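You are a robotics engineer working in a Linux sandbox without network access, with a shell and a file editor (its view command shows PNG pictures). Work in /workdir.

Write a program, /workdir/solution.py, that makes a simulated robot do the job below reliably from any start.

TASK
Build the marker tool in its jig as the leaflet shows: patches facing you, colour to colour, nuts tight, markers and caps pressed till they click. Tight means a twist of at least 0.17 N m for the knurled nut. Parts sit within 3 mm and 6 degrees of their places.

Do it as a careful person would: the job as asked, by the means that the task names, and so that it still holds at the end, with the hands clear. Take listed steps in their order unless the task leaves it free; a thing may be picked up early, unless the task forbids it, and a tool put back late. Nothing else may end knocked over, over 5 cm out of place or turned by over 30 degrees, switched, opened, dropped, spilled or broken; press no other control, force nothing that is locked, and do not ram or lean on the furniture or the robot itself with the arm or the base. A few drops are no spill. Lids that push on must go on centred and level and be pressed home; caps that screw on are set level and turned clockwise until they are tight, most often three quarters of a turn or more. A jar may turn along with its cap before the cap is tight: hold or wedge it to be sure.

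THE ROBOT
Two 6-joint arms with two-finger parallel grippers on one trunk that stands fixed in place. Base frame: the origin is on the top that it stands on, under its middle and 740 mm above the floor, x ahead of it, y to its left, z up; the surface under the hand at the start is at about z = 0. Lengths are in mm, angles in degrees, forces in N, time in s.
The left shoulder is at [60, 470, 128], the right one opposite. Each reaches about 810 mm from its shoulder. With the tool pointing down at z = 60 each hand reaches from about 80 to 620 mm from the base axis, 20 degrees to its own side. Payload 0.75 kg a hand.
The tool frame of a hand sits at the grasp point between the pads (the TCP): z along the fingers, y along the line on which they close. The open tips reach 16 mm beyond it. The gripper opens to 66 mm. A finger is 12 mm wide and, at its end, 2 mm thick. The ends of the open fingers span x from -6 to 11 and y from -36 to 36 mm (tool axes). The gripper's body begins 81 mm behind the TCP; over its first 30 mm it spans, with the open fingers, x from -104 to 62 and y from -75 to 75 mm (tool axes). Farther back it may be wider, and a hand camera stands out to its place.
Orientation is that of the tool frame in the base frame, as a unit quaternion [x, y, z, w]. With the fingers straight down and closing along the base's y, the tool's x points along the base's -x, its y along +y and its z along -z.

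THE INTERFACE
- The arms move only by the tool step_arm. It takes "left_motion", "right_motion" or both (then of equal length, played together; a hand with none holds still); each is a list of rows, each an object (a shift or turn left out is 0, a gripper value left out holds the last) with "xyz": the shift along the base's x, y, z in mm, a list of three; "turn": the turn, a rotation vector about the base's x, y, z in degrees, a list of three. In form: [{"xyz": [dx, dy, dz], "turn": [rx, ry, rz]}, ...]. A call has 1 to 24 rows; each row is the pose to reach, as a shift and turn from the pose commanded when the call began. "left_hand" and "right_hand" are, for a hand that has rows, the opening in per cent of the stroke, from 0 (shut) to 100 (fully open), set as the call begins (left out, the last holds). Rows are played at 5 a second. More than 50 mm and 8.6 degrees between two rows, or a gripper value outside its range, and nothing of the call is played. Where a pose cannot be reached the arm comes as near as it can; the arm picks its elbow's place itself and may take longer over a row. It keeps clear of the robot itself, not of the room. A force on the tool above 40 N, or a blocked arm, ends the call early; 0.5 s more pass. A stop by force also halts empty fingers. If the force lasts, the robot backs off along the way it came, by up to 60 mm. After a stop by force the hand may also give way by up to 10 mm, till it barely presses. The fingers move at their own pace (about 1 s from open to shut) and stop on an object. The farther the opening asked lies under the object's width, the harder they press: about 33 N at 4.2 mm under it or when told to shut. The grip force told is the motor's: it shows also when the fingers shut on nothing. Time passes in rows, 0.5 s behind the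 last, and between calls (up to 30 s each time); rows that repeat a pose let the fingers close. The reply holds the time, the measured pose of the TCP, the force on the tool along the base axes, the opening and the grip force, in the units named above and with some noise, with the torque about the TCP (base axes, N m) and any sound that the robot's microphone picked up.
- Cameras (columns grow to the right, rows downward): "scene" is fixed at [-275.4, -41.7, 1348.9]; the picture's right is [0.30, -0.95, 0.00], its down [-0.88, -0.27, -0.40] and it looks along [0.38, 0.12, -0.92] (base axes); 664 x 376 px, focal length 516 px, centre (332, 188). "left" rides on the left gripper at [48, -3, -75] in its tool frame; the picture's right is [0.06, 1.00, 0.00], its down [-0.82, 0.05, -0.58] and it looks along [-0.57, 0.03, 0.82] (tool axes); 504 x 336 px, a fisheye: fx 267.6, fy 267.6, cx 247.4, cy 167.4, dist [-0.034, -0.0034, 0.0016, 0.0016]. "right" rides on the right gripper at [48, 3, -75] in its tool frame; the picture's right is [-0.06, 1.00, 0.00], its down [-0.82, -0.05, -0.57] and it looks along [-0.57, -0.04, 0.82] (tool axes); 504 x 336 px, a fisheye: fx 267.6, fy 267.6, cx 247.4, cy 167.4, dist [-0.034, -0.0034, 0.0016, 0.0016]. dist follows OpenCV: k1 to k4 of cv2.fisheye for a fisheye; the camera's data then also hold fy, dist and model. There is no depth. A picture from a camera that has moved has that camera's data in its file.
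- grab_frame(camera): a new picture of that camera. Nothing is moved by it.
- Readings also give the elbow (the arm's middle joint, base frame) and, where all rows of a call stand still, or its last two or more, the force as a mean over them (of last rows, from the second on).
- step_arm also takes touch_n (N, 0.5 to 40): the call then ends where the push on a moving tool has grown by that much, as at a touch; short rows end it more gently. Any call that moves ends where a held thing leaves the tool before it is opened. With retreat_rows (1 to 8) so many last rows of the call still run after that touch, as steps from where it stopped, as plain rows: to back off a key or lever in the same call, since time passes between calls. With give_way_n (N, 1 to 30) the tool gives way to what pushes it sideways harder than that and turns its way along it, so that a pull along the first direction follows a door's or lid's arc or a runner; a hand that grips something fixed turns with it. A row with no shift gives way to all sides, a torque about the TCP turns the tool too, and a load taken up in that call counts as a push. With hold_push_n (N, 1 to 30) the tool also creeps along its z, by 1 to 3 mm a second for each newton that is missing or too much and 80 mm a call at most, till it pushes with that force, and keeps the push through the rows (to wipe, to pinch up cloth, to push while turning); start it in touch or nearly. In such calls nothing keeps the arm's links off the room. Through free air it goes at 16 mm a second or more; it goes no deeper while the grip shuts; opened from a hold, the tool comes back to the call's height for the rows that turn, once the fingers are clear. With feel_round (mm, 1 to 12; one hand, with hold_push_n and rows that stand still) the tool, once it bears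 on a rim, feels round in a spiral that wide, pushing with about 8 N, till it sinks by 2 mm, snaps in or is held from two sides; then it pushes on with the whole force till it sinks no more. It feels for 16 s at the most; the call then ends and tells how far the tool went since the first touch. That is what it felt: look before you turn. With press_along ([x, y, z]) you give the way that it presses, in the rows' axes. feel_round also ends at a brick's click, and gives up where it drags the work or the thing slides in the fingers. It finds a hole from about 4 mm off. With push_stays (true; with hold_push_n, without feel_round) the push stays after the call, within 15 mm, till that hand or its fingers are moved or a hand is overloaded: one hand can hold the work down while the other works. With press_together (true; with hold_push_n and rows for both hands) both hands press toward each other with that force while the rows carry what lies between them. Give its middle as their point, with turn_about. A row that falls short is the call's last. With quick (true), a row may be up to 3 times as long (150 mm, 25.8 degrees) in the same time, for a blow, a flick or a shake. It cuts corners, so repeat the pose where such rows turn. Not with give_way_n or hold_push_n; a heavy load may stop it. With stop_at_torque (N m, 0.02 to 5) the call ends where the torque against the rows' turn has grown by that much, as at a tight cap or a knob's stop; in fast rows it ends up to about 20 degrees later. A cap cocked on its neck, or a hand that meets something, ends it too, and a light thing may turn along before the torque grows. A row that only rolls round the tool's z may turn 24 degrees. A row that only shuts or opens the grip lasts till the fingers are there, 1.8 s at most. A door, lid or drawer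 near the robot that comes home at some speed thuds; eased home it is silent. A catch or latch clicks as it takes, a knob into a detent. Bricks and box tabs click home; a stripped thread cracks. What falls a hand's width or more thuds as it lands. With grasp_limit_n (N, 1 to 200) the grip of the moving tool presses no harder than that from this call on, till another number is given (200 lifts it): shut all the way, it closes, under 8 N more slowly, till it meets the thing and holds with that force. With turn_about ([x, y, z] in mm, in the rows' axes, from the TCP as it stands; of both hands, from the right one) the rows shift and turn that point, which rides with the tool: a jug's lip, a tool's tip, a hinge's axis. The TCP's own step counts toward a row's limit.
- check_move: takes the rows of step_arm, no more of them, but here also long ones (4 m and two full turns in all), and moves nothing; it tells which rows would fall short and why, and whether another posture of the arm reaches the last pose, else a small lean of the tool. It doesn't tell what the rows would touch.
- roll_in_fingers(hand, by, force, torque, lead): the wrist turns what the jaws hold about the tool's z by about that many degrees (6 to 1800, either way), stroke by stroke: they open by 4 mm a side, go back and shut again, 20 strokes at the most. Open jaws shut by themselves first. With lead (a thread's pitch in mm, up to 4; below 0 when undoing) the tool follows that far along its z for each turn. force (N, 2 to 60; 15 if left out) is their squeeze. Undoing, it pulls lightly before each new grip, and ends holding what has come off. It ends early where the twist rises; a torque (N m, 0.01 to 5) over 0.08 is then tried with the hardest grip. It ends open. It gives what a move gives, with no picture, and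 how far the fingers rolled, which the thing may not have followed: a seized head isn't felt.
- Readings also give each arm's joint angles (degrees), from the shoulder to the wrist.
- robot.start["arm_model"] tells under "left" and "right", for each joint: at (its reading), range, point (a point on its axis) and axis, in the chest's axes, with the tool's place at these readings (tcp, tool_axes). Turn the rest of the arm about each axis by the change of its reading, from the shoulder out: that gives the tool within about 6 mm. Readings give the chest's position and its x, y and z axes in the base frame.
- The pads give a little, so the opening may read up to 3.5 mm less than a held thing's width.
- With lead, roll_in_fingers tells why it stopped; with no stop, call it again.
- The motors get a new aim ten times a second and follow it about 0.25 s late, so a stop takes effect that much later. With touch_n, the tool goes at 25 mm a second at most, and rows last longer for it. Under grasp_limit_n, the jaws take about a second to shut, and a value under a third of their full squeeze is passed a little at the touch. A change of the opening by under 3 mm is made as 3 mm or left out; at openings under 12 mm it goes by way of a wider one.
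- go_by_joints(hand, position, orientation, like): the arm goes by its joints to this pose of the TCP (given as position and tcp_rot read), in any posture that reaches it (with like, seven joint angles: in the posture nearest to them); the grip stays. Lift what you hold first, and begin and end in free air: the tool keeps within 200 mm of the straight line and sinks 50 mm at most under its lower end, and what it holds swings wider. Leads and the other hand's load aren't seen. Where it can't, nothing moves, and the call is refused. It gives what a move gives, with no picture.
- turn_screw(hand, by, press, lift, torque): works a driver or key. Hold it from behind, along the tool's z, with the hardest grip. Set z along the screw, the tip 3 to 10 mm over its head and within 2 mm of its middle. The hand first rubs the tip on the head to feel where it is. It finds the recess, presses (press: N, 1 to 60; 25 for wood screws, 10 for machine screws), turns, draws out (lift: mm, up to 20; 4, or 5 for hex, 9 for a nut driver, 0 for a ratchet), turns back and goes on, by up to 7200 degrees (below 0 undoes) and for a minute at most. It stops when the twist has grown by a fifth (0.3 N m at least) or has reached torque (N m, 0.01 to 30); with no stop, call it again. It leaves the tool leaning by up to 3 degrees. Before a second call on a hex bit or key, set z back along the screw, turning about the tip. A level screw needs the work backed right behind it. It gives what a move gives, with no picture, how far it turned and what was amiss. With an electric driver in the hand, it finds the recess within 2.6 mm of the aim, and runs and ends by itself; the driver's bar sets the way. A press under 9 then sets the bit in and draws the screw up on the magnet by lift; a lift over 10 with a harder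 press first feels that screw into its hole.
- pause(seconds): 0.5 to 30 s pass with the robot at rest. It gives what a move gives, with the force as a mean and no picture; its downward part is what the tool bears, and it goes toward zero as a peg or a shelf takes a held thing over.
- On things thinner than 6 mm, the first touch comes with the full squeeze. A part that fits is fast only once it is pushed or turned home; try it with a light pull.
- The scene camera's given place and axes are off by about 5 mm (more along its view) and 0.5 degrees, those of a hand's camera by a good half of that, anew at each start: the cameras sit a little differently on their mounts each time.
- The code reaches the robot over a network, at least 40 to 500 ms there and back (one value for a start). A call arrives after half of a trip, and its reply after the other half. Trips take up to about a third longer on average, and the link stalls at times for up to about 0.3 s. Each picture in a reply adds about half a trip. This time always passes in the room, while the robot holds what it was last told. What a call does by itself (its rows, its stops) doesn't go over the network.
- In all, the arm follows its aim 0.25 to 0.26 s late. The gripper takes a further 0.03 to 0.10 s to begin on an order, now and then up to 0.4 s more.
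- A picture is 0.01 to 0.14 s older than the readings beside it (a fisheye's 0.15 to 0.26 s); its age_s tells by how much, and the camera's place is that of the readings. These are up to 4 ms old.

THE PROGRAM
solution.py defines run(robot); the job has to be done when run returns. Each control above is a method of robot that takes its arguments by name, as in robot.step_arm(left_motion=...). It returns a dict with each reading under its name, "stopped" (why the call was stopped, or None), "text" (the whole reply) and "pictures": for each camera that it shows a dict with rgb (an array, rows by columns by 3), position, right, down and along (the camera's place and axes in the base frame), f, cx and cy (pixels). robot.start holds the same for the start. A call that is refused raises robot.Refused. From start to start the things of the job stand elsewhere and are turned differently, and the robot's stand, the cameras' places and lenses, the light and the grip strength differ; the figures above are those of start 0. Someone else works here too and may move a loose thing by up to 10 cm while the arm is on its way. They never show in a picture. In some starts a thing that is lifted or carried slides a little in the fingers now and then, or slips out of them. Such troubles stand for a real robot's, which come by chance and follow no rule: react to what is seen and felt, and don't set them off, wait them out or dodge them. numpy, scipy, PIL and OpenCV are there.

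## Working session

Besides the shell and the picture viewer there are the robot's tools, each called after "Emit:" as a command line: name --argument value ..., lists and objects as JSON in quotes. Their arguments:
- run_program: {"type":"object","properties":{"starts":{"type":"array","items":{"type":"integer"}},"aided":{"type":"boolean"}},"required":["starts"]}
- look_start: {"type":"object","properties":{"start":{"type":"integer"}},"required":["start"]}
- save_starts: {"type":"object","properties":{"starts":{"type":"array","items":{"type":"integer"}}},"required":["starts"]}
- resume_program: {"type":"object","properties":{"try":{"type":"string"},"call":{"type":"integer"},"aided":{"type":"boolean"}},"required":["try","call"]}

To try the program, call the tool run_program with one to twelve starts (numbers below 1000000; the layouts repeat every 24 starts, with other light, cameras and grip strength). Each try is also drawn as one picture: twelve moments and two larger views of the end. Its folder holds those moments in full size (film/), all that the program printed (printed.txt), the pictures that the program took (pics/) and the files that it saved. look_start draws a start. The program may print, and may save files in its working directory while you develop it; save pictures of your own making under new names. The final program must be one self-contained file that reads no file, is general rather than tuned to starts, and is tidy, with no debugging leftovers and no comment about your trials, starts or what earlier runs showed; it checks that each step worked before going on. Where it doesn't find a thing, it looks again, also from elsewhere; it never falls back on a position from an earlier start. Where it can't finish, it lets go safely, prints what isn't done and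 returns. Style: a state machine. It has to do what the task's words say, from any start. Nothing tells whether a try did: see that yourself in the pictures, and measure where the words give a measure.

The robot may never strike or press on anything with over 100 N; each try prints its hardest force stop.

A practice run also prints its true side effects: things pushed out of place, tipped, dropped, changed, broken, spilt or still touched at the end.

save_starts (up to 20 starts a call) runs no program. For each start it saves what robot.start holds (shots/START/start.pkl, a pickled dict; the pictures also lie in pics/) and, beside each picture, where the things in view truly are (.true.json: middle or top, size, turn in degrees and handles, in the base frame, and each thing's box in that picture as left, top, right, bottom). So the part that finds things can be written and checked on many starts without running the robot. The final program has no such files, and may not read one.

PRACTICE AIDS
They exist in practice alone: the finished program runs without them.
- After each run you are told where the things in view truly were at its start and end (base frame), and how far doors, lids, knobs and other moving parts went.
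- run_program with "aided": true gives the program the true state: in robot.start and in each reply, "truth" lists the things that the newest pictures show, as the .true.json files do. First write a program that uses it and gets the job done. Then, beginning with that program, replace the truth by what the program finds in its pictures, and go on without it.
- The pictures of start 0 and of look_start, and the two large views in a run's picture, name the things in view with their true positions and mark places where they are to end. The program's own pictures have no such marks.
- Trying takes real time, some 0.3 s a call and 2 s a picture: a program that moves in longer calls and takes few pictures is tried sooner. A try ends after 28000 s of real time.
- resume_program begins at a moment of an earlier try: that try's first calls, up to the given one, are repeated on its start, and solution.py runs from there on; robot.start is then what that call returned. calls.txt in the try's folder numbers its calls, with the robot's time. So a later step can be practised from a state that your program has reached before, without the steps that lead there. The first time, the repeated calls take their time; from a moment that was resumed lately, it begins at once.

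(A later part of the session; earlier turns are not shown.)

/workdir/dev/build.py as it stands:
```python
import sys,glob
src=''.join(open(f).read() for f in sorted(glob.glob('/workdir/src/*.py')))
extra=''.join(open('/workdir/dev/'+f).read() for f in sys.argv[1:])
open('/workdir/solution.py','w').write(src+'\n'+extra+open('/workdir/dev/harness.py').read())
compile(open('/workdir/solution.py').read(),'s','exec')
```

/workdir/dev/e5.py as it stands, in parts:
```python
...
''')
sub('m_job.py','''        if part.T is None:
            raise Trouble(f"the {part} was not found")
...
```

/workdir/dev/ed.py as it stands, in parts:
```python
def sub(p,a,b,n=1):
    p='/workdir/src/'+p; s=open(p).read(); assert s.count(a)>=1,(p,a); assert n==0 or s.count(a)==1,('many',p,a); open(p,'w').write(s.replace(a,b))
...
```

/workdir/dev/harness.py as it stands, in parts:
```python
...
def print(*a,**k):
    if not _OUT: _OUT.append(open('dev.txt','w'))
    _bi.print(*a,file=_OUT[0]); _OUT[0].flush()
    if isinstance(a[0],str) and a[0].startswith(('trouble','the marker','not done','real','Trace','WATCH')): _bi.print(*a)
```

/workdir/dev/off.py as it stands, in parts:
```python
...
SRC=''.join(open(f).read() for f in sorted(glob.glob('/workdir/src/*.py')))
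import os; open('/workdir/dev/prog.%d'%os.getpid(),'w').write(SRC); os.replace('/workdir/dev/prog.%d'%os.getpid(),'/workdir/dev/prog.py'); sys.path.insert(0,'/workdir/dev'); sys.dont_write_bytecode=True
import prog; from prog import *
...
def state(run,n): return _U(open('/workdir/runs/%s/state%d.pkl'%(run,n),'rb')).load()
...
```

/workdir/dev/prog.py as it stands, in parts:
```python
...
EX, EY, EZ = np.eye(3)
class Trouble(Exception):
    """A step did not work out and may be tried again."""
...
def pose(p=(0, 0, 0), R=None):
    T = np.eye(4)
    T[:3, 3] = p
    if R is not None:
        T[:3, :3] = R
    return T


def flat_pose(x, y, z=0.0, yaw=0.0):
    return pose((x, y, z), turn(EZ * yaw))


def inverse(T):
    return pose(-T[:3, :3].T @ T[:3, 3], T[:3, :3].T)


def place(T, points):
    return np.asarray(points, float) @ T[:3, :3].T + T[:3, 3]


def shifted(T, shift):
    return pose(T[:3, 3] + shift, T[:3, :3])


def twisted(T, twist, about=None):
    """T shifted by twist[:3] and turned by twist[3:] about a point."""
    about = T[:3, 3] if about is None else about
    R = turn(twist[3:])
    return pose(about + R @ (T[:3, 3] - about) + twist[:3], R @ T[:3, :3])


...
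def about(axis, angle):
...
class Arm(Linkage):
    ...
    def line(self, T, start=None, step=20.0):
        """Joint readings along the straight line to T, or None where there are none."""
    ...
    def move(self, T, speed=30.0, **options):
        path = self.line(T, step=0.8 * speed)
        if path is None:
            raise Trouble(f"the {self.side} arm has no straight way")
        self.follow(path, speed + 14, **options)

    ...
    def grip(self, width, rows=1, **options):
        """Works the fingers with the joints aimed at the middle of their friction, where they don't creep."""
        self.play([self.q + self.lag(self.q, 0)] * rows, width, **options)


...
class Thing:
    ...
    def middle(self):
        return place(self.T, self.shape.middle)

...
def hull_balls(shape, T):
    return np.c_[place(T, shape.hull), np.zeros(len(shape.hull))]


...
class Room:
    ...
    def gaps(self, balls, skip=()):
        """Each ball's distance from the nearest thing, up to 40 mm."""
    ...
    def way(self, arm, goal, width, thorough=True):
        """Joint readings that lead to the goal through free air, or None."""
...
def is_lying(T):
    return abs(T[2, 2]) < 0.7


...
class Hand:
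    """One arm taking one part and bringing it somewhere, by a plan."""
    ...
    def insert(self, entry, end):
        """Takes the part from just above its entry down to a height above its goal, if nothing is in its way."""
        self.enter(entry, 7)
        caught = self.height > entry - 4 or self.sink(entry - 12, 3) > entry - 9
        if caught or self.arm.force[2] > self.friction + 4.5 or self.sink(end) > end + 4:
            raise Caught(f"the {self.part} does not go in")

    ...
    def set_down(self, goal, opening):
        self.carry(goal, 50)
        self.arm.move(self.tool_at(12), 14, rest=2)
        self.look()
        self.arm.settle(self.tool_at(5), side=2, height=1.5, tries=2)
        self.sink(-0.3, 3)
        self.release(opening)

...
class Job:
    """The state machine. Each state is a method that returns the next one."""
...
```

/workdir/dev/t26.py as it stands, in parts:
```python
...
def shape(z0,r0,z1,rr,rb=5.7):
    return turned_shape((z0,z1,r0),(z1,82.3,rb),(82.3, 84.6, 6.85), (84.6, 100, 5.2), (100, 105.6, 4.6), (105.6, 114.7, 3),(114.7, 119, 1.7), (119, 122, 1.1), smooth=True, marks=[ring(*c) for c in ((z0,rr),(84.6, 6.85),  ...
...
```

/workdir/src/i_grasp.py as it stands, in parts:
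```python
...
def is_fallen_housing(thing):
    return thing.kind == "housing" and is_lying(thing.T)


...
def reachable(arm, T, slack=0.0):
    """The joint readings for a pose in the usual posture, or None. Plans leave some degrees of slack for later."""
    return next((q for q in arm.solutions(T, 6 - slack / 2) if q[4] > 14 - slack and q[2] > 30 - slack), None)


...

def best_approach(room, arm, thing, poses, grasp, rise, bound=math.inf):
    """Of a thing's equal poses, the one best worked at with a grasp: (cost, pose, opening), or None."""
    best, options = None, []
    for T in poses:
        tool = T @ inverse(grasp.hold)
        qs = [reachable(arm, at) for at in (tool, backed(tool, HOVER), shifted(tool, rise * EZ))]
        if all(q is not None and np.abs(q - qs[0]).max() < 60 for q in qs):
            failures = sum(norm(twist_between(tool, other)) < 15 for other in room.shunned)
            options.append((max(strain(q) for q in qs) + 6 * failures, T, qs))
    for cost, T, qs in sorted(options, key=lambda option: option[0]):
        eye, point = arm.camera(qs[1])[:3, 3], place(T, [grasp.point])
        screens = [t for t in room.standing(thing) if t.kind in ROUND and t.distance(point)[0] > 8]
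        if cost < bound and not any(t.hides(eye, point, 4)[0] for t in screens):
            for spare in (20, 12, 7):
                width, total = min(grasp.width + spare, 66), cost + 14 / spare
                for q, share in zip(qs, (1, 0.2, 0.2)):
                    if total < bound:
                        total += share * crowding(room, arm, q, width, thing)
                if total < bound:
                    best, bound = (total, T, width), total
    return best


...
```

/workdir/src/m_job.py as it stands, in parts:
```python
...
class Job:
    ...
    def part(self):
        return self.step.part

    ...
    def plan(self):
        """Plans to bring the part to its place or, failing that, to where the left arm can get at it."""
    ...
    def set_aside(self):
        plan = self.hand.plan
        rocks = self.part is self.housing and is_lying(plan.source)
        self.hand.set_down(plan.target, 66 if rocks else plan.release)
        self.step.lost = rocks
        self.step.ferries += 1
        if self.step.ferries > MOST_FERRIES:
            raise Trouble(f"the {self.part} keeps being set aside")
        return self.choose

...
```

```bash
cd /workdir; cat > /tmp/t4.py <<'E'
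import sys; sys.path.insert(0,'/workdir/dev')
from ed import *
sub('i_grasp.py','''            for spare in (20, 12, 7):
                width, total = min(grasp.width + spare, 66), cost + 14 / spare
''','''            for width, extra in openings_for(thing, T, grasp):
                total = cost + extra
''')
sub('i_grasp.py','''def best_approach(''','''def openings_for(thing, T, grasp):
    """Openings of the fingers, each with a cost. A housing that is to rock upright needs the widest, and a margin."""
    if is_fallen_housing(thing) and not is_lying(T):
        return [(82, 0), (72, 6)]
    return [(min(grasp.width + spare, 66), 14 / spare) for spare in (20, 12, 7)]


def best_approach(''')
sub('m_job.py','''        rocks = self.part is self.housing and is_lying(plan.source)
        self.hand.set_down(plan.target, 66 if rocks else plan.release)
        self.step.lost = rocks
''','''        self.hand.set_down(plan.target, plan.release)
        self.step.lost = self.part is self.housing and is_lying(plan.source)  # it rocks as it is let go
''')
E
python3 /tmp/t4.py; cd dev; cat > /tmp/p3.py <<'E'
import sys,re,time; sys.path.insert(0,'/workdir/dev')
from off import *
rng=np.random.default_rng(int(sys.argv[1]))
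for run in sys.argv[2:]:
    ns=[(int(m.group(1)),m.group(2)) for m in re.finditer(r'^\[(\d+) t=\d+\] (.*)\n(?:  .*\n)*housing',open(f'/workdir/runs/{run}/dev.txt').read(),re.M)]
    job=state(run,ns[0][0]); cell=job.cell; room=job.room; part=job.housing; job.step=job.steps[0]; home=part.T.copy()
    for s in job.steps: s.ferries=0
    for k in range(3):
        for _ in range(400):
            p=home[:3,3]+(cell.jig.T[:3,3]-home[:3,3])*rng.uniform(0,0.6)+np.r_[rng.normal(0,35,2),0]
            T=flat_pose(p[0],p[1],0,rng.uniform(0,360))@pose(25*EZ,about(0,-99.4))@pose(-45*EZ)@flat_pose(0,0,0,180*rng.integers(2))
            T=shifted(T,-place(T,part.shape.rims)[:,2].min()*EZ)
            if room.gaps(hull_balls(part.shape,T),[part]).min()>0: break
        else: print(run,'no place'); break
        part.T=T; job.aside=False; t=time.time()
        try:
            job.plan(); pl=job.hand.plan; arm=pl.arm
            q0=reachable(arm,shifted(pl.source@inverse(pl.grasp.hold),30*EZ)); q1=reachable(arm,shifted(pl.target@inverse(pl.grasp.hold),50*EZ),8)
            keep=arm.q; arm.q=q0; arm.load=part; arm.hold=pl.grasp.hold; w=room.way(arm,q1,15); arm.load=None; arm.q=keep
            print('   ',run,part.middle.round(),'->',pl.target[:2,3],'way',w is not None and len(w),room.cramped,'%.0fs'%(time.time()-t))
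        except Trouble as e: print('   ',run,part.middle.round(),e,'%.0fs'%(time.time()-t))
E
(timeout 200 python3 /tmp/p3.py 1 070_start317 068_start288 068_start290 068_start292 068_start294 068_start296 > /tmp/o1 2>&1 &  timeout 200 python3 /tmp/p3.py 2 068_start298 068_start300 068_start302 068_start303 068_start305 068_start310 > /tmp/o2 2>&1; wait); cat /tmp/o1 /tmp/o2 | paste -s -d' \n' | cut -c1-170
```

```text
housing left aside cost 9.6 lean 90 35.3 82     070_start317 [106. 247.  22.] -> [420.51 420.89] way 3 True 2s
housing left aside cost 10.0 lean 90 35.3 82     070_start317 [108. 222.  22.] -> [420.51 420.89] way 3 True 2s
housing left aside cost 9.6 lean 90 35.3 82     070_start317 [ 80. 121.  22.] -> [420.51 420.89] way 3 True 2s
housing left aside cost 7.0 lean 90 35.3 82     068_start288 [349. 189.  22.] -> [360.89 140.51] way 2 True 2s
housing left aside cost 13.0 lean 90 35.3 82     068_start288 [370. 199.  22.] -> [360.51 139.11] way 3 True 2s
housing left aside cost 7.1 lean 90 35.3 82     068_start288 [328. 159.  22.] -> [360.89 140.51] way 2 True 2s
housing left aside cost 9.7 lean 90 35.3 82     068_start290 [391. 159.  22.] -> [401.02 140.  ] way 3 True 2s
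housing left aside cost 9.8 lean 90 35.3 82     068_start290 [373. 140.  22.] -> [401.02 140.  ] way 3 True 2s
housing left aside cost 9.5 lean 90 35.3 82     068_start290 [413. 167.  22.] -> [401.02 140.  ] way 3 True 2s
housing left aside cost 12.4 lean 90 35.3 82     068_start292 [114. 182.  22.] -> [320.89  20.51] way 2 True 1s
housing left aside cost 12.4 lean 90 35.3 82     068_start292 [126. 211.  22.] -> [321.02  20.  ] way 3 True 2s
housing left aside cost 12.4 lean 90 35.3 82     068_start292 [120. 196.  22.] -> [320.89  20.51] way 3 True 1s
housing left aside cost 7.3 lean 90 35.3 82     068_start294 [410. 175.  22.] -> [420.89 220.51] way 2 True 2s
housing left aside cost 10.3 lean 90 35.3 82     068_start294 [388. 172.  22.] -> [420.51 219.11] way 2 True 2s
housing left aside cost 7.2 lean 90 35.3 82     068_start294 [393. 189.  22.] -> [420.89 220.51] way 2 True 2s
housing left aside cost 11.5 lean 90 35.3 82     068_start296 [380.  98.  22.] -> [401.02 100.  ] way 2 True 1s
housing left aside cost 12.5 lean 90 35.3 82     068_start296 [370. 108.  22.] -> [399.11  99.49] way 2 True 1s
housing left aside cost 9.9 lean 90 35.3 82     068_start296 [392.  99.  22.] -> [399.49  99.11] way 3 True 2s
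housing left aside cost 9.3 lean 90 35.3 82     068_start298 [136. 201.  22.] -> [120.89 219.49] way 3 True 2s
housing left aside cost 12.0 lean 90 35.3 82     068_start298 [171. 225.  22.] -> [119.49 219.11] way 3 True 2s
housing left aside cost 10.6 lean 90 35.3 82     068_start298 [137. 234.  22.] -> [119.49 219.11] way 3 True 2s
housing left aside cost 9.7 lean 90 35.3 82     068_start300 [348. 105.  22.] -> [140.89 -20.51] way 2 True 1s
housing left aside cost 10.5 lean 90 35.3 82     068_start300 [346. 131.  22.] -> [140.89 -20.51] way 3 True 1s
housing left aside cost 9.3 lean 90 35.3 82     068_start300 [381. 132.  22.] -> [140.89 -20.51] way 2 True 1s
housing left aside cost 11.5 lean 90 35.3 82     068_start302 [142. 211.  22.] -> [161.02  -0.  ] way 2 True 2s
housing left aside cost 11.5 lean 90 35.3 82     068_start302 [113. 177.  22.] -> [161.02  -0.  ] way 2 True 1s
housing left aside cost 9.9 lean 90 35.3 82     068_start302 [145. 124.  22.] -> [159.49  -0.89] way 3 True 2s
housing left aside cost 23.9 lean 90 35.3 82     068_start303 [358. 154.  22.] -> [360.89 159.49] way 2 True 2s
housing left aside cost 10.8 lean 90 35.3 82     068_start303 [331. 225.  22.] -> [361.02 160.  ] way 3 True 2s
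housing left aside cost 10.1 lean 90 35.3 82     068_start303 [323. 214.  22.] -> [360.   158.98] way 3 True 2s
housing left aside cost 12.9 lean 90 35.3 82     068_start305 [451. 186.  22.] -> [400.89 240.51] way 3 True 2s
housing left aside cost 13.5 lean 90 35.3 82     068_start305 [395. 233.  22.] -> [400.89 240.51] way 3 True 2s
housing left aside cost 10.2 lean 90 35.3 82     068_start305 [398. 204.  22.] -> [400.51 239.11] way 2 True 2s
housing left aside cost 8.5 lean 90 35.3 82     068_start310 [328. 159.  22.] -> [360.   158.98] way 2 True 2s
housing left aside cost 25.2 lean 90 22.3 82     068_start310 [352. 171.  22.] -> [360.89 159.49] way 2 True 2s
housing left aside cost 8.3 lean 90 35.3 82     068_start310 [353. 211.  22.] -> [360.   158.98] way 3 True 2s
```

```bash
cd /workdir; cat > dev/x14.py <<'E'
_LIMIT=760
def _STOP(job,where=None):
    for s in job.steps[1:]:
        if s.part.T is None and s.troubles<2: s.troubles=2; job.step=job.steps[0]; job.aside=False
    return job.steps[0].done or job.steps[0].troubles>4
_lift=Hand.lift; _did=[]
def _lift2(self):
    _lift(self)
    if self.part.kind=='housing' and not _did and self.part.middle[0]>60:
        _did.append(1); arm=self.arm; P=self.part_pose
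        rng=np.random.default_rng(int(abs(P[0,3])*100))
        for sign in rng.permutation([1,-1]):
            T=twisted(arm.T,np.r_[0,0,12,sign*P[:3,0]*rng.uniform(30,38)],self.part.middle)
            if arm.line(T) is not None:
                arm.move(T,14); arm.grip(66,6); raise Trouble('test drop')
Hand.lift=_lift2
def run(robot):
    job=Job(robot); robot.cell=job.cell; job.run()
E
python3 dev/build.py x14.py
```

```text
(no output)
```

Emit:
run_program --starts '[317,288,292,296,302,305,328]' --aided true

```text
start 317: the program ran to its end; ended at 186 s after 93 calls; force stops 0; side effects: none; picture: runs/071_start317/film.png
truly, at the start (base frame, mm): tool housing middle [49.0, 255.0, 49.0], turned 60.0 degrees; retaining plate middle [283.0, 457.0, 21.0], turned -74.0 degrees; coil spring middle [226.0, 123.0, 25.0], turned -66.0 degrees; orange plunger middle [365.0, 319.0, 25.0], turned 4.0 degrees; coil spring middle [256.0, 271.0, 25.0], turned 71.0 degrees; purple plunger middle [411.0, 193.0, 25.0], turned 56.0 degrees; coil spring middle [310.0, 229.0, 15.0], turned 153.0 degrees; teal plunger middle [476.0, 496.0, 25.0], turned 54.0 degrees; orange marker middle [367.0, -70.0, 69.0], turned 93.0 degrees; orange marker cap middle [274.0, -157.0, 13.0], turned 146.0 degrees; purple marker middle [370.0, -122.0, 69.0], turned 93.0 degrees; purple marker cap middle [158.0, 177.0, 8.0], turned -147.0 degrees; teal marker middle [364.0, -18.0, 69.0], turned 93.0 degrees; teal marker cap middle [124.0, 57.0, 8.0], turned 163.0 degrees; knurled nut middle [117.0, -4.0, 8.0], turned -34.0 degrees; knurled nut middle [429.0, -107.0, 8.0], turned 2.0 degrees
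truly, at the end (base frame, mm): tool housing middle [220.0, 165.0, 59.0], turned -90.0 degrees; retaining plate middle [283.0, 457.0, 21.0], turned -74.0 degrees; coil spring middle [359.0, 104.0, 15.0], turned -51.0 degrees; orange plunger middle [365.0, 319.0, 25.0], turned 4.0 degrees; purple plunger middle [411.0, 193.0, 25.0], turned 56.0 degrees; coil spring middle [310.0, 229.0, 15.0], turned 153.0 degrees; teal plunger middle [476.0, 496.0, 25.0], turned 54.0 degrees; orange marker middle [367.0, -70.0, 69.0], turned 93.0 degrees; orange marker cap middle [274.0, -157.0, 13.0], turned 146.0 degrees; purple marker middle [370.0, -122.0, 69.0], turned 93.0 degrees; purple marker cap middle [158.0, 177.0, 8.0], turned -147.0 degrees; teal marker middle [364.0, -18.0, 69.0], turned 93.0 degrees; teal marker cap middle [124.0, 57.0, 8.0], turned 163.0 degrees; knurled nut middle [117.0, -4.0, 8.0], turned -34.0 degrees; knurled nut middle [429.0, -107.0, 8.0], turned 2.0 degrees; contour slice middle [275.0, -360.0, 31.0], turned -91.0 degrees
not done: spring, spring, spring, teal plunger, purple plunger, orange plunger, plate, nut, nut, teal marker, purple marker, orange marker, teal cap, purple cap, orange cap
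real 265 s cpu 62 s

start 288: the program ran to its end; ended at 368 s after 177 calls; force stops 0; side effects: none; picture: runs/071_start288/film.png
truly, at the start (base frame, mm): tool housing middle [371.0, 185.0, 49.0], turned -38.0 degrees; retaining plate middle [347.0, 407.0, 21.0], turned -103.0 degrees; coil spring middle [459.0, 439.0, 15.0], turned 84.0 degrees; orange plunger middle [114.0, 226.0, 25.0], turned -125.0 degrees; coil spring middle [138.0, 169.0, 15.0], turned 105.0 degrees; purple plunger middle [80.0, 184.0, 25.0], turned 4.0 degrees; coil spring middle [437.0, 308.0, 15.0], turned 117.0 degrees; teal plunger middle [196.0, 422.0, 25.0], turned -100.0 degrees; orange marker middle [393.0, -56.0, 69.0], turned 83.0 degrees; orange marker cap middle [153.0, 15.0, 8.0], turned 56.0 degrees; purple marker middle [386.0, -107.0, 69.0], turned 83.0 degrees; purple marker cap middle [212.0, 181.0, 18.0], turned -14.0 degrees; teal marker middle [399.0, -4.0, 69.0], turned 83.0 degrees; teal marker cap middle [62.0, -86.0, 8.0], turned -103.0 degrees; knurled nut middle [238.0, -160.0, 8.0], turned -166.0 degrees; knurled nut middle [366.0, -189.0, 8.0], turned -94.0 degrees
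truly, at the end (base frame, mm): tool housing middle [220.0, 165.0, 59.0], turned -90.0 degrees; retaining plate middle [347.0, 407.0, 21.0], turned -103.0 degrees; coil spring middle [459.0, 439.0, 15.0], turned 84.0 degrees; orange plunger middle [114.0, 226.0, 25.0], turned -125.0 degrees; coil spring middle [138.0, 169.0, 15.0], turned 105.0 degrees; purple plunger middle [80.0, 184.0, 25.0], turned 4.0 degrees; coil spring middle [442.0, 314.0, 15.0], turned 111.0 degrees; teal plunger middle [196.0, 422.0, 25.0], turned -100.0 degrees; orange marker middle [393.0, -56.0, 69.0], turned 83.0 degrees; orange marker cap middle [153.0, 15.0, 8.0], turned 56.0 degrees; purple marker middle [386.0, -107.0, 69.0], turned 83.0 degrees; purple marker cap middle [451.0, 111.0, 8.0], turned -178.0 degrees; teal marker middle [399.0, -4.0, 69.0], turned 83.0 degrees; teal marker cap middle [62.0, -86.0, 8.0], turned -103.0 degrees; knurled nut middle [238.0, -160.0, 8.0], turned -166.0 degrees; knurled nut middle [366.0, -189.0, 8.0], turned -94.0 degrees
trouble: test drop
trouble: the left arm was stopped: stopped in row 6 (left hand): the held thing left the tool; the commanded pose is now the measured one
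not done: spring, spring, spring, teal plunger, purple plunger, orange plunger, plate, nut, nut, teal marker, purple marker, orange marker, teal cap, purple cap, orange cap
real 361 s cpu 86 s

start 292: the program ran to its end; ended at 512 s after 225 calls; force stops 0; side effects: none; picture: runs/071_start292/film.png
truly, at the start (base frame, mm): tool housing middle [109.0, 228.0, 49.0], turned 86.0 degrees; retaining plate middle [305.0, 416.0, 21.0], turned -101.0 degrees; coil spring middle [396.0, 266.0, 15.0], turned 88.0 degrees; orange plunger middle [178.0, 40.0, 25.0], turned 145.0 degrees; coil spring middle [258.0, 173.0, 25.0], turned -133.0 degrees; purple plunger middle [347.0, 94.0, 25.0], turned 100.0 degrees; coil spring middle [40.0, 265.0, 15.0], turned 154.0 degrees; teal plunger middle [398.0, 179.0, 25.0], turned -136.0 degrees; orange marker middle [253.0, -139.0, 69.0], turned 85.0 degrees; orange marker cap middle [369.0, -83.0, 8.0], turned 59.0 degrees; purple marker middle [249.0, -191.0, 69.0], turned 85.0 degrees; purple marker cap middle [301.0, -153.0, 8.0], turned -28.0 degrees; teal marker middle [258.0, -88.0, 69.0], turned 85.0 degrees; teal marker cap middle [506.0, -104.0, 8.0], turned -175.0 degrees; knurled nut middle [293.0, 257.0, 8.0], turned 59.0 degrees; knurled nut middle [108.0, 17.0, 8.0], turned 75.0 degrees
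truly, at the end (base frame, mm): tool housing middle [221.0, 165.0, 59.0], turned -90.0 degrees; retaining plate middle [305.0, 416.0, 21.0], turned -101.0 degrees; coil spring middle [396.0, 266.0, 15.0], turned 88.0 degrees; orange plunger middle [178.0, 40.0, 25.0], turned 145.0 degrees; coil spring middle [419.0, 442.0, 15.0], turned -109.0 degrees; purple plunger middle [347.0, 94.0, 25.0], turned 100.0 degrees; coil spring middle [40.0, 265.0, 15.0], turned 154.0 degrees; teal plunger middle [398.0, 179.0, 25.0], turned -136.0 degrees; orange marker middle [253.0, -139.0, 69.0], turned 85.0 degrees; orange marker cap middle [369.0, -83.0, 8.0], turned 59.0 degrees; purple marker middle [249.0, -191.0, 69.0], turned 85.0 degrees; purple marker cap middle [301.0, -153.0, 8.0], turned -28.0 degrees; teal marker middle [258.0, -88.0, 69.0], turned 85.0 degrees; teal marker cap middle [506.0, -104.0, 8.0], turned -175.0 degrees; knurled nut middle [108.0, 17.0, 8.0], turned 75.0 degrees; contour slice middle [275.0, -360.0, 31.0], turned -91.0 degrees
trouble: test drop
trouble: the housing is not seated
not done: spring, spring, spring, teal plunger, purple plunger, orange plunger, plate, nut, nut, teal marker, purple marker, orange marker, teal cap, purple cap, orange cap
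real 433 s cpu 107 s

start 296: the program ran to its end; ended at 333 s after 178 calls; force stops 0; side effects: none; picture: runs/071_start296/film.png
truly, at the start (base frame, mm): tool housing middle [373.0, 94.0, 49.0], turned -21.0 degrees; retaining plate middle [260.0, 454.0, 21.0], turned -62.0 degrees; coil spring middle [289.0, 303.0, 15.0], turned 97.0 degrees; orange plunger middle [493.0, 127.0, 25.0], turned 153.0 degrees; coil spring middle [272.0, 200.0, 25.0], turned -87.0 degrees; purple plunger middle [492.0, 317.0, 25.0], turned -1.0 degrees; coil spring middle [226.0, 222.0, 25.0], turned -5.0 degrees; teal plunger middle [415.0, 359.0, 25.0], turned -27.0 degrees; orange marker middle [383.0, -86.0, 69.0], turned 75.0 degrees; orange marker cap middle [181.0, 12.0, 8.0], turned 176.0 degrees; purple marker middle [370.0, -136.0, 69.0], turned 75.0 degrees; purple marker cap middle [470.0, 205.0, 8.0], turned 144.0 degrees; teal marker middle [397.0, -36.0, 69.0], turned 75.0 degrees; teal marker cap middle [451.0, -27.0, 8.0], turned -25.0 degrees; knurled nut middle [197.0, 144.0, 8.0], turned -77.0 degrees; knurled nut middle [129.0, 124.0, 8.0], turned -96.0 degrees
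truly, at the end (base frame, mm): tool housing middle [269.0, 165.0, 59.0], turned -90.0 degrees; retaining plate middle [260.0, 454.0, 21.0], turned -62.0 degrees; orange plunger middle [493.0, 127.0, 25.0], turned 153.0 degrees; coil spring middle [123.0, 223.0, 15.0], turned -81.0 degrees; purple plunger middle [492.0, 317.0, 25.0], turned -1.0 degrees; coil spring middle [382.0, 440.0, 15.0], turned 160.0 degrees; teal plunger middle [415.0, 359.0, 25.0], turned -27.0 degrees; orange marker middle [383.0, -86.0, 69.0], turned 75.0 degrees; orange marker cap middle [181.0, 12.0, 8.0], turned 176.0 degrees; purple marker middle [370.0, -136.0, 69.0], turned 75.0 degrees; purple marker cap middle [470.0, 205.0, 8.0], turned 144.0 degrees; teal marker middle [397.0, -36.0, 69.0], turned 75.0 degrees; teal marker cap middle [451.0, -27.0, 8.0], turned -25.0 degrees; knurled nut middle [197.0, 144.0, 8.0], turned -77.0 degrees; knurled nut middle [129.0, 124.0, 8.0], turned -96.0 degrees; contour slice middle [325.0, -360.0, 31.0], turned -91.0 degrees
trouble: test drop
not done: spring, spring, spring, teal plunger, purple plunger, orange plunger, plate, nut, nut, teal marker, purple marker, orange marker, teal cap, purple cap, orange cap
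real 354 s cpu 84 s

start 302: the program ran to its end; ended at 208 s after 95 calls; force stops 0; side effects: none; picture: runs/071_start302/film.png
truly, at the start (base frame, mm): tool housing middle [141.0, 165.0, 49.0], turned -83.0 degrees; retaining plate middle [365.0, 463.0, 21.0], turned -86.0 degrees; coil spring middle [473.0, 418.0, 15.0], turned -120.0 degrees; orange plunger middle [345.0, 146.0, 25.0], turned -173.0 degrees; coil spring middle [121.0, 363.0, 15.0], turned -3.0 degrees; purple plunger middle [336.0, 269.0, 25.0], turned 151.0 degrees; coil spring middle [114.0, 281.0, 15.0], turned 100.0 degrees; teal plunger middle [400.0, 217.0, 25.0], turned 85.0 degrees; orange marker middle [371.0, -74.0, 69.0], turned 101.0 degrees; orange marker cap middle [40.0, 93.0, 8.0], turned 167.0 degrees; purple marker middle [380.0, -125.0, 69.0], turned 101.0 degrees; purple marker cap middle [457.0, 310.0, 8.0], turned -148.0 degrees; teal marker middle [361.0, -23.0, 69.0], turned 101.0 degrees; teal marker cap middle [461.0, -16.0, 8.0], turned 140.0 degrees; knurled nut middle [577.0, -105.0, 8.0], turned 70.0 degrees; knurled nut middle [332.0, 55.0, 8.0], turned -145.0 degrees
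truly, at the end (base frame, mm): tool housing middle [269.0, 215.0, 59.0], turned -90.0 degrees; retaining plate middle [365.0, 463.0, 21.0], turned -86.0 degrees; coil spring middle [473.0, 418.0, 15.0], turned -120.0 degrees; orange plunger middle [345.0, 146.0, 25.0], turned -173.0 degrees; coil spring middle [121.0, 363.0, 15.0], turned -3.0 degrees; purple plunger middle [336.0, 269.0, 25.0], turned 151.0 degrees; coil spring middle [114.0, 281.0, 15.0], turned 100.0 degrees; teal plunger middle [400.0, 217.0, 25.0], turned 85.0 degrees; orange marker middle [371.0, -74.0, 69.0], turned 101.0 degrees; orange marker cap middle [40.0, 93.0, 8.0], turned 167.0 degrees; purple marker middle [380.0, -125.0, 69.0], turned 101.0 degrees; purple marker cap middle [457.0, 310.0, 8.0], turned -148.0 degrees; teal marker middle [361.0, -23.0, 69.0], turned 101.0 degrees; teal marker cap middle [461.0, -16.0, 8.0], turned 140.0 degrees; knurled nut middle [577.0, -105.0, 8.0], turned 70.0 degrees; knurled nut middle [332.0, 55.0, 8.0], turned -145.0 degrees
trouble: test drop
not done: spring, spring, spring, teal plunger, purple plunger, orange plunger, plate, nut, nut, teal marker, purple marker, orange marker, teal cap, purple cap, orange cap
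real 274 s cpu 66 s

start 305: the program ran to its end; ended at 262 s after 120 calls; force stops 0; side effects: none; picture: runs/071_start305/film.png
truly, at the start (base frame, mm): tool housing middle [441.0, 215.0, 49.0], turned -120.0 degrees; retaining plate middle [373.0, 469.0, 21.0], turned -93.0 degrees; coil spring middle [321.0, 592.0, 10.0], turned 171.0 degrees; orange plunger middle [197.0, 368.0, 25.0], turned 25.0 degrees; coil spring middle [236.0, 223.0, 25.0], turned 85.0 degrees; purple plunger middle [452.0, 434.0, 25.0], turned -41.0 degrees; coil spring middle [173.0, 258.0, 15.0], turned 54.0 degrees; teal plunger middle [328.0, 310.0, 25.0], turned -48.0 degrees; orange marker middle [395.0, -30.0, 69.0], turned 90.0 degrees; orange marker cap middle [113.0, 174.0, 8.0], turned -47.0 degrees; purple marker middle [395.0, -82.0, 69.0], turned 90.0 degrees; purple marker cap middle [394.0, -153.0, 8.0], turned 32.0 degrees; teal marker middle [395.0, 22.0, 69.0], turned 90.0 degrees; teal marker cap middle [363.0, 140.0, 8.0], turned 42.0 degrees; knurled nut middle [213.0, -65.0, 8.0], turned -39.0 degrees; knurled nut middle [260.0, 73.0, 8.0], turned -75.0 degrees
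truly, at the end (base frame, mm): tool housing middle [479.0, 157.0, 22.0], turned -87.0 degrees; retaining plate middle [373.0, 469.0, 21.0], turned -93.0 degrees; coil spring middle [321.0, 592.0, 10.0], turned 171.0 degrees; orange plunger middle [197.0, 368.0, 25.0], turned 25.0 degrees; coil spring middle [161.0, 40.0, 15.0], turned 85.0 degrees; purple plunger middle [452.0, 434.0, 25.0], turned -41.0 degrees; coil spring middle [173.0, 258.0, 15.0], turned 54.0 degrees; teal plunger middle [328.0, 310.0, 25.0], turned -48.0 degrees; orange marker middle [395.0, -30.0, 69.0], turned 90.0 degrees; orange marker cap middle [113.0, 174.0, 8.0], turned -47.0 degrees; purple marker middle [395.0, -82.0, 69.0], turned 90.0 degrees; purple marker cap middle [394.0, -153.0, 8.0], turned 32.0 degrees; teal marker middle [395.0, 22.0, 69.0], turned 90.0 degrees; teal marker cap middle [363.0, 140.0, 8.0], turned 42.0 degrees; knurled nut middle [213.0, -65.0, 8.0], turned -39.0 degrees; knurled nut middle [260.0, 73.0, 8.0], turned -75.0 degrees
trouble: test drop
trouble: there is no way to take the housing
trouble: there is no way to take the housing
trouble: there is no way to take the housing
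trouble: there is no way to take the housing
not done: housing, spring, spring, spring, teal plunger, purple plunger, orange plunger, plate, nut, nut, teal marker, purple marker, orange marker, teal cap, purple cap, orange cap
real 311 s cpu 80 s

start 328: the program ran to its end; ended at 366 s after 167 calls; force stops 0; side effects: none; picture: runs/071_start328/film.png
truly, at the start (base frame, mm): tool housing middle [368.0, 217.0, 49.0], turned 179.0 degrees; retaining plate middle [292.0, 443.0, 21.0], turned -98.0 degrees; coil spring middle [188.0, 485.0, 10.0], turned 78.0 degrees; orange plunger middle [503.0, 562.0, 25.0], turned 63.0 degrees; coil spring middle [398.0, 512.0, 15.0], turned -155.0 degrees; purple plunger middle [423.0, 389.0, 25.0], turned -136.0 degrees; coil spring middle [389.0, 302.0, 15.0], turned -158.0 degrees; teal plunger middle [480.0, 374.0, 25.0], turned -171.0 degrees; orange marker middle [303.0, -70.0, 69.0], turned 77.0 degrees; orange marker cap middle [230.0, -169.0, 8.0], turned 106.0 degrees; purple marker middle [291.0, -120.0, 69.0], turned 77.0 degrees; purple marker cap middle [416.0, 94.0, 8.0], turned 105.0 degrees; teal marker middle [315.0, -19.0, 69.0], turned 77.0 degrees; teal marker cap middle [473.0, 57.0, 8.0], turned -105.0 degrees; knurled nut middle [348.0, 77.0, 8.0], turned 102.0 degrees; knurled nut middle [248.0, 77.0, 8.0], turned -144.0 degrees
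truly, at the end (base frame, mm): tool housing middle [270.0, 214.0, 59.0], turned -90.0 degrees; retaining plate middle [292.0, 443.0, 21.0], turned -98.0 degrees; coil spring middle [188.0, 485.0, 10.0], turned 78.0 degrees; orange plunger middle [503.0, 562.0, 25.0], turned 63.0 degrees; coil spring middle [398.0, 512.0, 15.0], turned -155.0 degrees; purple plunger middle [423.0, 389.0, 25.0], turned -136.0 degrees; coil spring middle [394.0, 315.0, 15.0], turned -155.0 degrees; teal plunger middle [480.0, 374.0, 25.0], turned -171.0 degrees; orange marker middle [303.0, -70.0, 69.0], turned 77.0 degrees; orange marker cap middle [230.0, -169.0, 8.0], turned 106.0 degrees; purple marker middle [291.0, -120.0, 69.0], turned 77.0 degrees; purple marker cap middle [416.0, 94.0, 8.0], turned 105.0 degrees; teal marker middle [315.0, -19.0, 69.0], turned 77.0 degrees; teal marker cap middle [473.0, 57.0, 8.0], turned -105.0 degrees; knurled nut middle [348.0, 77.0, 8.0], turned 102.0 degrees; knurled nut middle [248.0, 77.0, 8.0], turned -144.0 degrees
trouble: test drop
not done: spring, spring, spring, teal plunger, purple plunger, orange plunger, plate, nut, nut, teal marker, purple marker, orange marker, teal cap, purple cap, orange cap
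real 371 s cpu 96 s
```

```bash
cd /workdir; ls; ls src dev v; wc -l src/*.py; cat dev/final.py
```

```text
dev
pics
runs
shots
solution.py
src
start0
v
dev:
aligns.py
ba.py
ba19.pkl
brief.sh
build.py
c19.pkl
cam0.py
caps.py
captries.pkl
dims.py
dry.out
dry.py
e1.py
e2.py
e3.py
e4.py
e5.py
ed.py
final.py
fitk.py
grips.py
harness.py
holds.pkl
jigs.pkl
jigs.py
kin0.py
lib0.py
mont.py
nutpicks.pkl
off.py
ortho.py
prog.py
simj.py
springs.pkl
t.py
t1.py
t10.py
t11.py
t12.py
t13.py
t14.py
t15.py
t16.py
t17.py
t18.py
t2.py
t20.py
t21.py
t22.py
t23.py
t24.py
t25.py
t26.py
t27.py
t28.py
t29.py
t3.py
t30.py
t31.py
t32.py
t33.py
t4.py
t40.py
t41.py
t42.py
t43.py
t44.py
t45.py
t46.py
t5.py
t6.py
t7.py
t8.py
t9.py
truth.py
v19.pkl
wd.py
why.py
x1.py
x10.py
x11.py
x12.py
x13.py
x14.py
x2.py
x3.py
x4.py
x5.py
x6.py
x7.py
x8.py
x9.py
xlib.py

src:
a_core.py
b_arm.py
c_view.py
d_shapes.py
e_fit.py
f_parts.py
g_room.py
h_find.py
i_grasp.py
k_cell.py
l_hands.py
m_job.py

v:
a.png
b.png
final_069.py
left.png
right.png
sc0.png
sc1.png
sc2.png
solution_067dev.py
src_061
src_062b
src_064
src_064b
src_065
src_066
src_067
src_068
src_068pre
src_069
   226 src/a_core.py
   198 src/b_arm.py
   185 src/c_view.py
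   134 src/d_shapes.py
   116 src/e_fit.py
    56 src/f_parts.py
   158 src/g_room.py
   538 src/h_find.py
   270 src/i_grasp.py
   184 src/k_cell.py
   299 src/l_hands.py
   321 src/m_job.py
  2685 total
import glob,re
src=''.join(open(f).read() for f in sorted(glob.glob('/workdir/src/*.py')))
out=''.join(l for l in src.splitlines(True) if not l.rstrip().endswith('# DEV'))
open('/workdir/solution.py','w').write(out); compile(out,'s','exec'); print(len(out.splitlines()),'lines')
```

```bash
cd /workdir; diff -r v/src_069 src; cat /tmp/p3.py
```

```text
diff -r v/src_069/f_parts.py src/f_parts.py
43a44
>     "fallen housing": Shape([(-78, 78, 19.7, 35, 0, 34), (-46.5, 46.5, -36.7, 19.7, 0, 34)]),
diff -r v/src_069/g_room.py src/g_room.py
22a23,26
> def hull_balls(shape, T):
>     return np.c_[place(T, shape.hull), np.zeros(len(shape.hull))]
> 
> 
68,69c72
<             hull = place(arm.tool(q) @ arm.hold, arm.load.shape.hull)
<             balls = np.vstack([balls, np.c_[hull, np.zeros(len(hull))]])
---
>             balls = np.vstack([balls, hull_balls(arm.load.shape, arm.tool(q) @ arm.hold)])
diff -r v/src_069/h_find.py src/h_find.py
103a104,116
> def find_housing(chart, others):
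>     """The best pose of the housing, which stands on its foot or, if it fell, lies propped up by it."""
>     shape, fits = SHAPES["housing"], [find_big("housing", chart, others, yaws=range(0, 180, 4))]
>     for base in (6.0, 14.0, 22.0) if fits[0][1] < 0.4 else ():
>         for flat in chart.likely_poses(SHAPES["fallen housing"], base, (34,), range(0, 360, 4), 2):
>             views = nearest_views(chart.views, flat[:3, 3])
>             for slope in (-2, 9, 20):
>                 T = flat @ pose(17 * EZ, about(0, -90 - slope)) @ pose(-45 * EZ)
>                 fits.append(fit_edges(shape, T, views, (5, 5, 5, 8, 8, 4), others, (8, 6, 4, 3, 2, 1.5, 1, 1)))
>     T, share = max(fits, key=lambda fit: fit[1] + 0.1 * (fit is fits[0]))
>     return T if patches_lead(T, chart.views, others) > 0 else T @ flat_pose(0, 0, 0, 180), share
> 
> 
242a256,262
> 
> 
> def raised(thing, others):
>     """A part's pose, lifted where it seems sunk a little into what it rests on."""
>     lowest = min(place(thing.T, thing.shape.rims), key=lambda point: point[2])
>     sunk = support(others, lowest[:2]) - lowest[2]
>     return shifted(thing.T, sunk * EZ) if 1 < sunk < 7 else thing.T
diff -r v/src_069/i_grasp.py src/i_grasp.py
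58a59,71
> def is_fallen_housing(thing):
>     return thing.kind == "housing" and is_lying(thing.T)
> 
> 
> def flange_grasps(housing):
>     """The ways to hold a fallen housing: from above, by an end of its flange and short of the stud."""
>     up = np.sign(housing.T[2, 1])
>     for x, side, slant in itertools.product((63, -63), (1, -1), (0, 15, -15)):
>         R = about(2, slant) @ np.c_[side * up * EX, side * EZ, -up * EY]
>         between = np.array([PAD_MIDDLE, 0, FINGER_END - 6 + abs(slant) / 12])
>         yield Grasp(R, np.array([x, 11.5 * up, 72.35]), between, 15.3, abs(slant) / 5)
> 
> 
104a118,124
> def openings_for(thing, T, grasp):
>     """Openings of the fingers, each with a cost. A housing that is to rock upright needs the widest, and a margin."""
>     if is_fallen_housing(thing) and not is_lying(T):
>         return [(82, 0), (72, 6)]
>     return [(min(grasp.width + spare, 66), 14 / spare) for spare in (20, 12, 7)]
> 
> 
118,119c138,139
<             for spare in (20, 12, 7):
<                 width, total = min(grasp.width + spare, 66), cost + 14 / spare
---
>             for width, extra in openings_for(thing, T, grasp):
>                 total = cost + extra
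138,139c158,160
<     takes, bound = [], math.inf
<     for grasp in sorted(grasps_of(thing, tilt, room.cramped), key=lambda grasp: grasp.cost):
---
>     takes, bound, fallen = [], math.inf, is_fallen_housing(thing)
>     grasps = flange_grasps(thing) if fallen else grasps_of(thing, tilt, room.cramped)
>     for grasp in sorted(grasps, key=lambda grasp: grasp.cost):
143c164
<             bound = bound if tilt is None else min(bound, takes[-1][0] + 5)
---
>             bound = bound if tilt is None or fallen else min(bound, takes[-1][0] + 5)
165c186,187
<     gaps = np.min([t.distance(points) for t in room.standing(thing)], axis=0) - thing.shape.radius
---
>     gaps = np.min([t.distance(points) for t in room.standing(thing)], axis=0)
>     gaps -= 55 if thing.kind == "housing" else thing.shape.radius  # its flange can overhang low things
177,178c199,200
<     """Nuts and springs are fitted with the hand upright."""
<     return thing.kind in ("nut", "spring") and thing.axis[2] < 0.7
---
>     """Nuts, springs and the housing are fitted with the hand upright."""
>     return thing.kind in ("nut", "spring", "housing") and thing.axis[2] < 0.7
182a205,206
>     if thing.kind == "housing":
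>         return (0,)
188a213,217
>     """A fallen housing is let go on the rim of its foot, so that the hand clears the bench; it then rocks upright."""
>     if is_fallen_housing(thing):
>         up = np.sign(thing.T[2, 1])
>         tipped = twisted(pose(), 15 * up * np.eye(6)[3], -30 * up * EY)
>         return [flat_pose(*spot, yaw) @ tipped for yaw in range(0, 360, 30)]
208a238,239
>             if room.gaps(hull_balls(thing.shape, thing.T), [thing]).min() < 7:
>                 continue
diff -r v/src_069/k_cell.py src/k_cell.py
167,172c167,168
<         for part in of("housing"):
<             T, share = find_big("housing", fine, room.standing(), yaws=range(0, 180, 4))
<             if share > 0.4:
<                 part.T = T if patches_lead(T, views, room.standing()) > 0 else T @ flat_pose(0, 0, 0, 180)
<         for part in of("plate"):
<             T, share = find_plate(fine, room.standing())
---
>         for part in of("housing", "plate"):
>             T, share = (find_housing if part.kind == "housing" else find_plate)(fine, room.standing())
diff -r v/src_069/m_job.py src/m_job.py
159c159
<         self.room.cramped = False
---
>         self.room.cramped, part.T = False, raised(part, self.room.standing(part))
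186c186,188
<         self.hand.set_down(self.hand.plan.target, self.hand.plan.release)
---
>         plan = self.hand.plan
>         self.hand.set_down(plan.target, plan.release)
>         self.step.lost = self.part is self.housing and is_lying(plan.source)  # it rocks as it is let go
import sys,re,time; sys.path.insert(0,'/workdir/dev')
from off import *
rng=np.random.default_rng(int(sys.argv[1]))
for run in sys.argv[2:]:
    ns=[(int(m.group(1)),m.group(2)) for m in re.finditer(r'^\[(\d+) t=\d+\] (.*)\n(?:  .*\n)*housing',open(f'/workdir/runs/{run}/dev.txt').read(),re.M)]
    job=state(run,ns[0][0]); cell=job.cell; room=job.room; part=job.housing; job.step=job.steps[0]; home=part.T.copy()
    for s in job.steps: s.ferries=0
    for k in range(3):
        for _ in range(400):
            p=home[:3,3]+(cell.jig.T[:3,3]-home[:3,3])*rng.uniform(0,0.6)+np.r_[rng.normal(0,35,2),0]
            T=flat_pose(p[0],p[1],0,rng.uniform(0,360))@pose(25*EZ,about(0,-99.4))@pose(-45*EZ)@flat_pose(0,0,0,180*rng.integers(2))
            T=shifted(T,-place(T,part.shape.rims)[:,2].min()*EZ)
            if room.gaps(hull_balls(part.shape,T),[part]).min()>0: break
        else: print(run,'no place'); break
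        part.T=T; job.aside=False; t=time.time()
        try:
            job.plan(); pl=job.hand.plan; arm=pl.arm
            q0=reachable(arm,shifted(pl.source@inverse(pl.grasp.hold),30*EZ)); q1=reachable(arm,shifted(pl.target@inverse(pl.grasp.hold),50*EZ),8)
            keep=arm.q; arm.q=q0; arm.load=part; arm.hold=pl.grasp.hold; w=room.way(arm,q1,15); arm.load=None; arm.q=keep
            print('   ',run,part.middle.round(),'->',pl.target[:2,3],'way',w is not None and len(w),room.cramped,'%.0fs'%(time.time()-t))
        except Trouble as e: print('   ',run,part.middle.round(),e,'%.0fs'%(time.time()-t))
```

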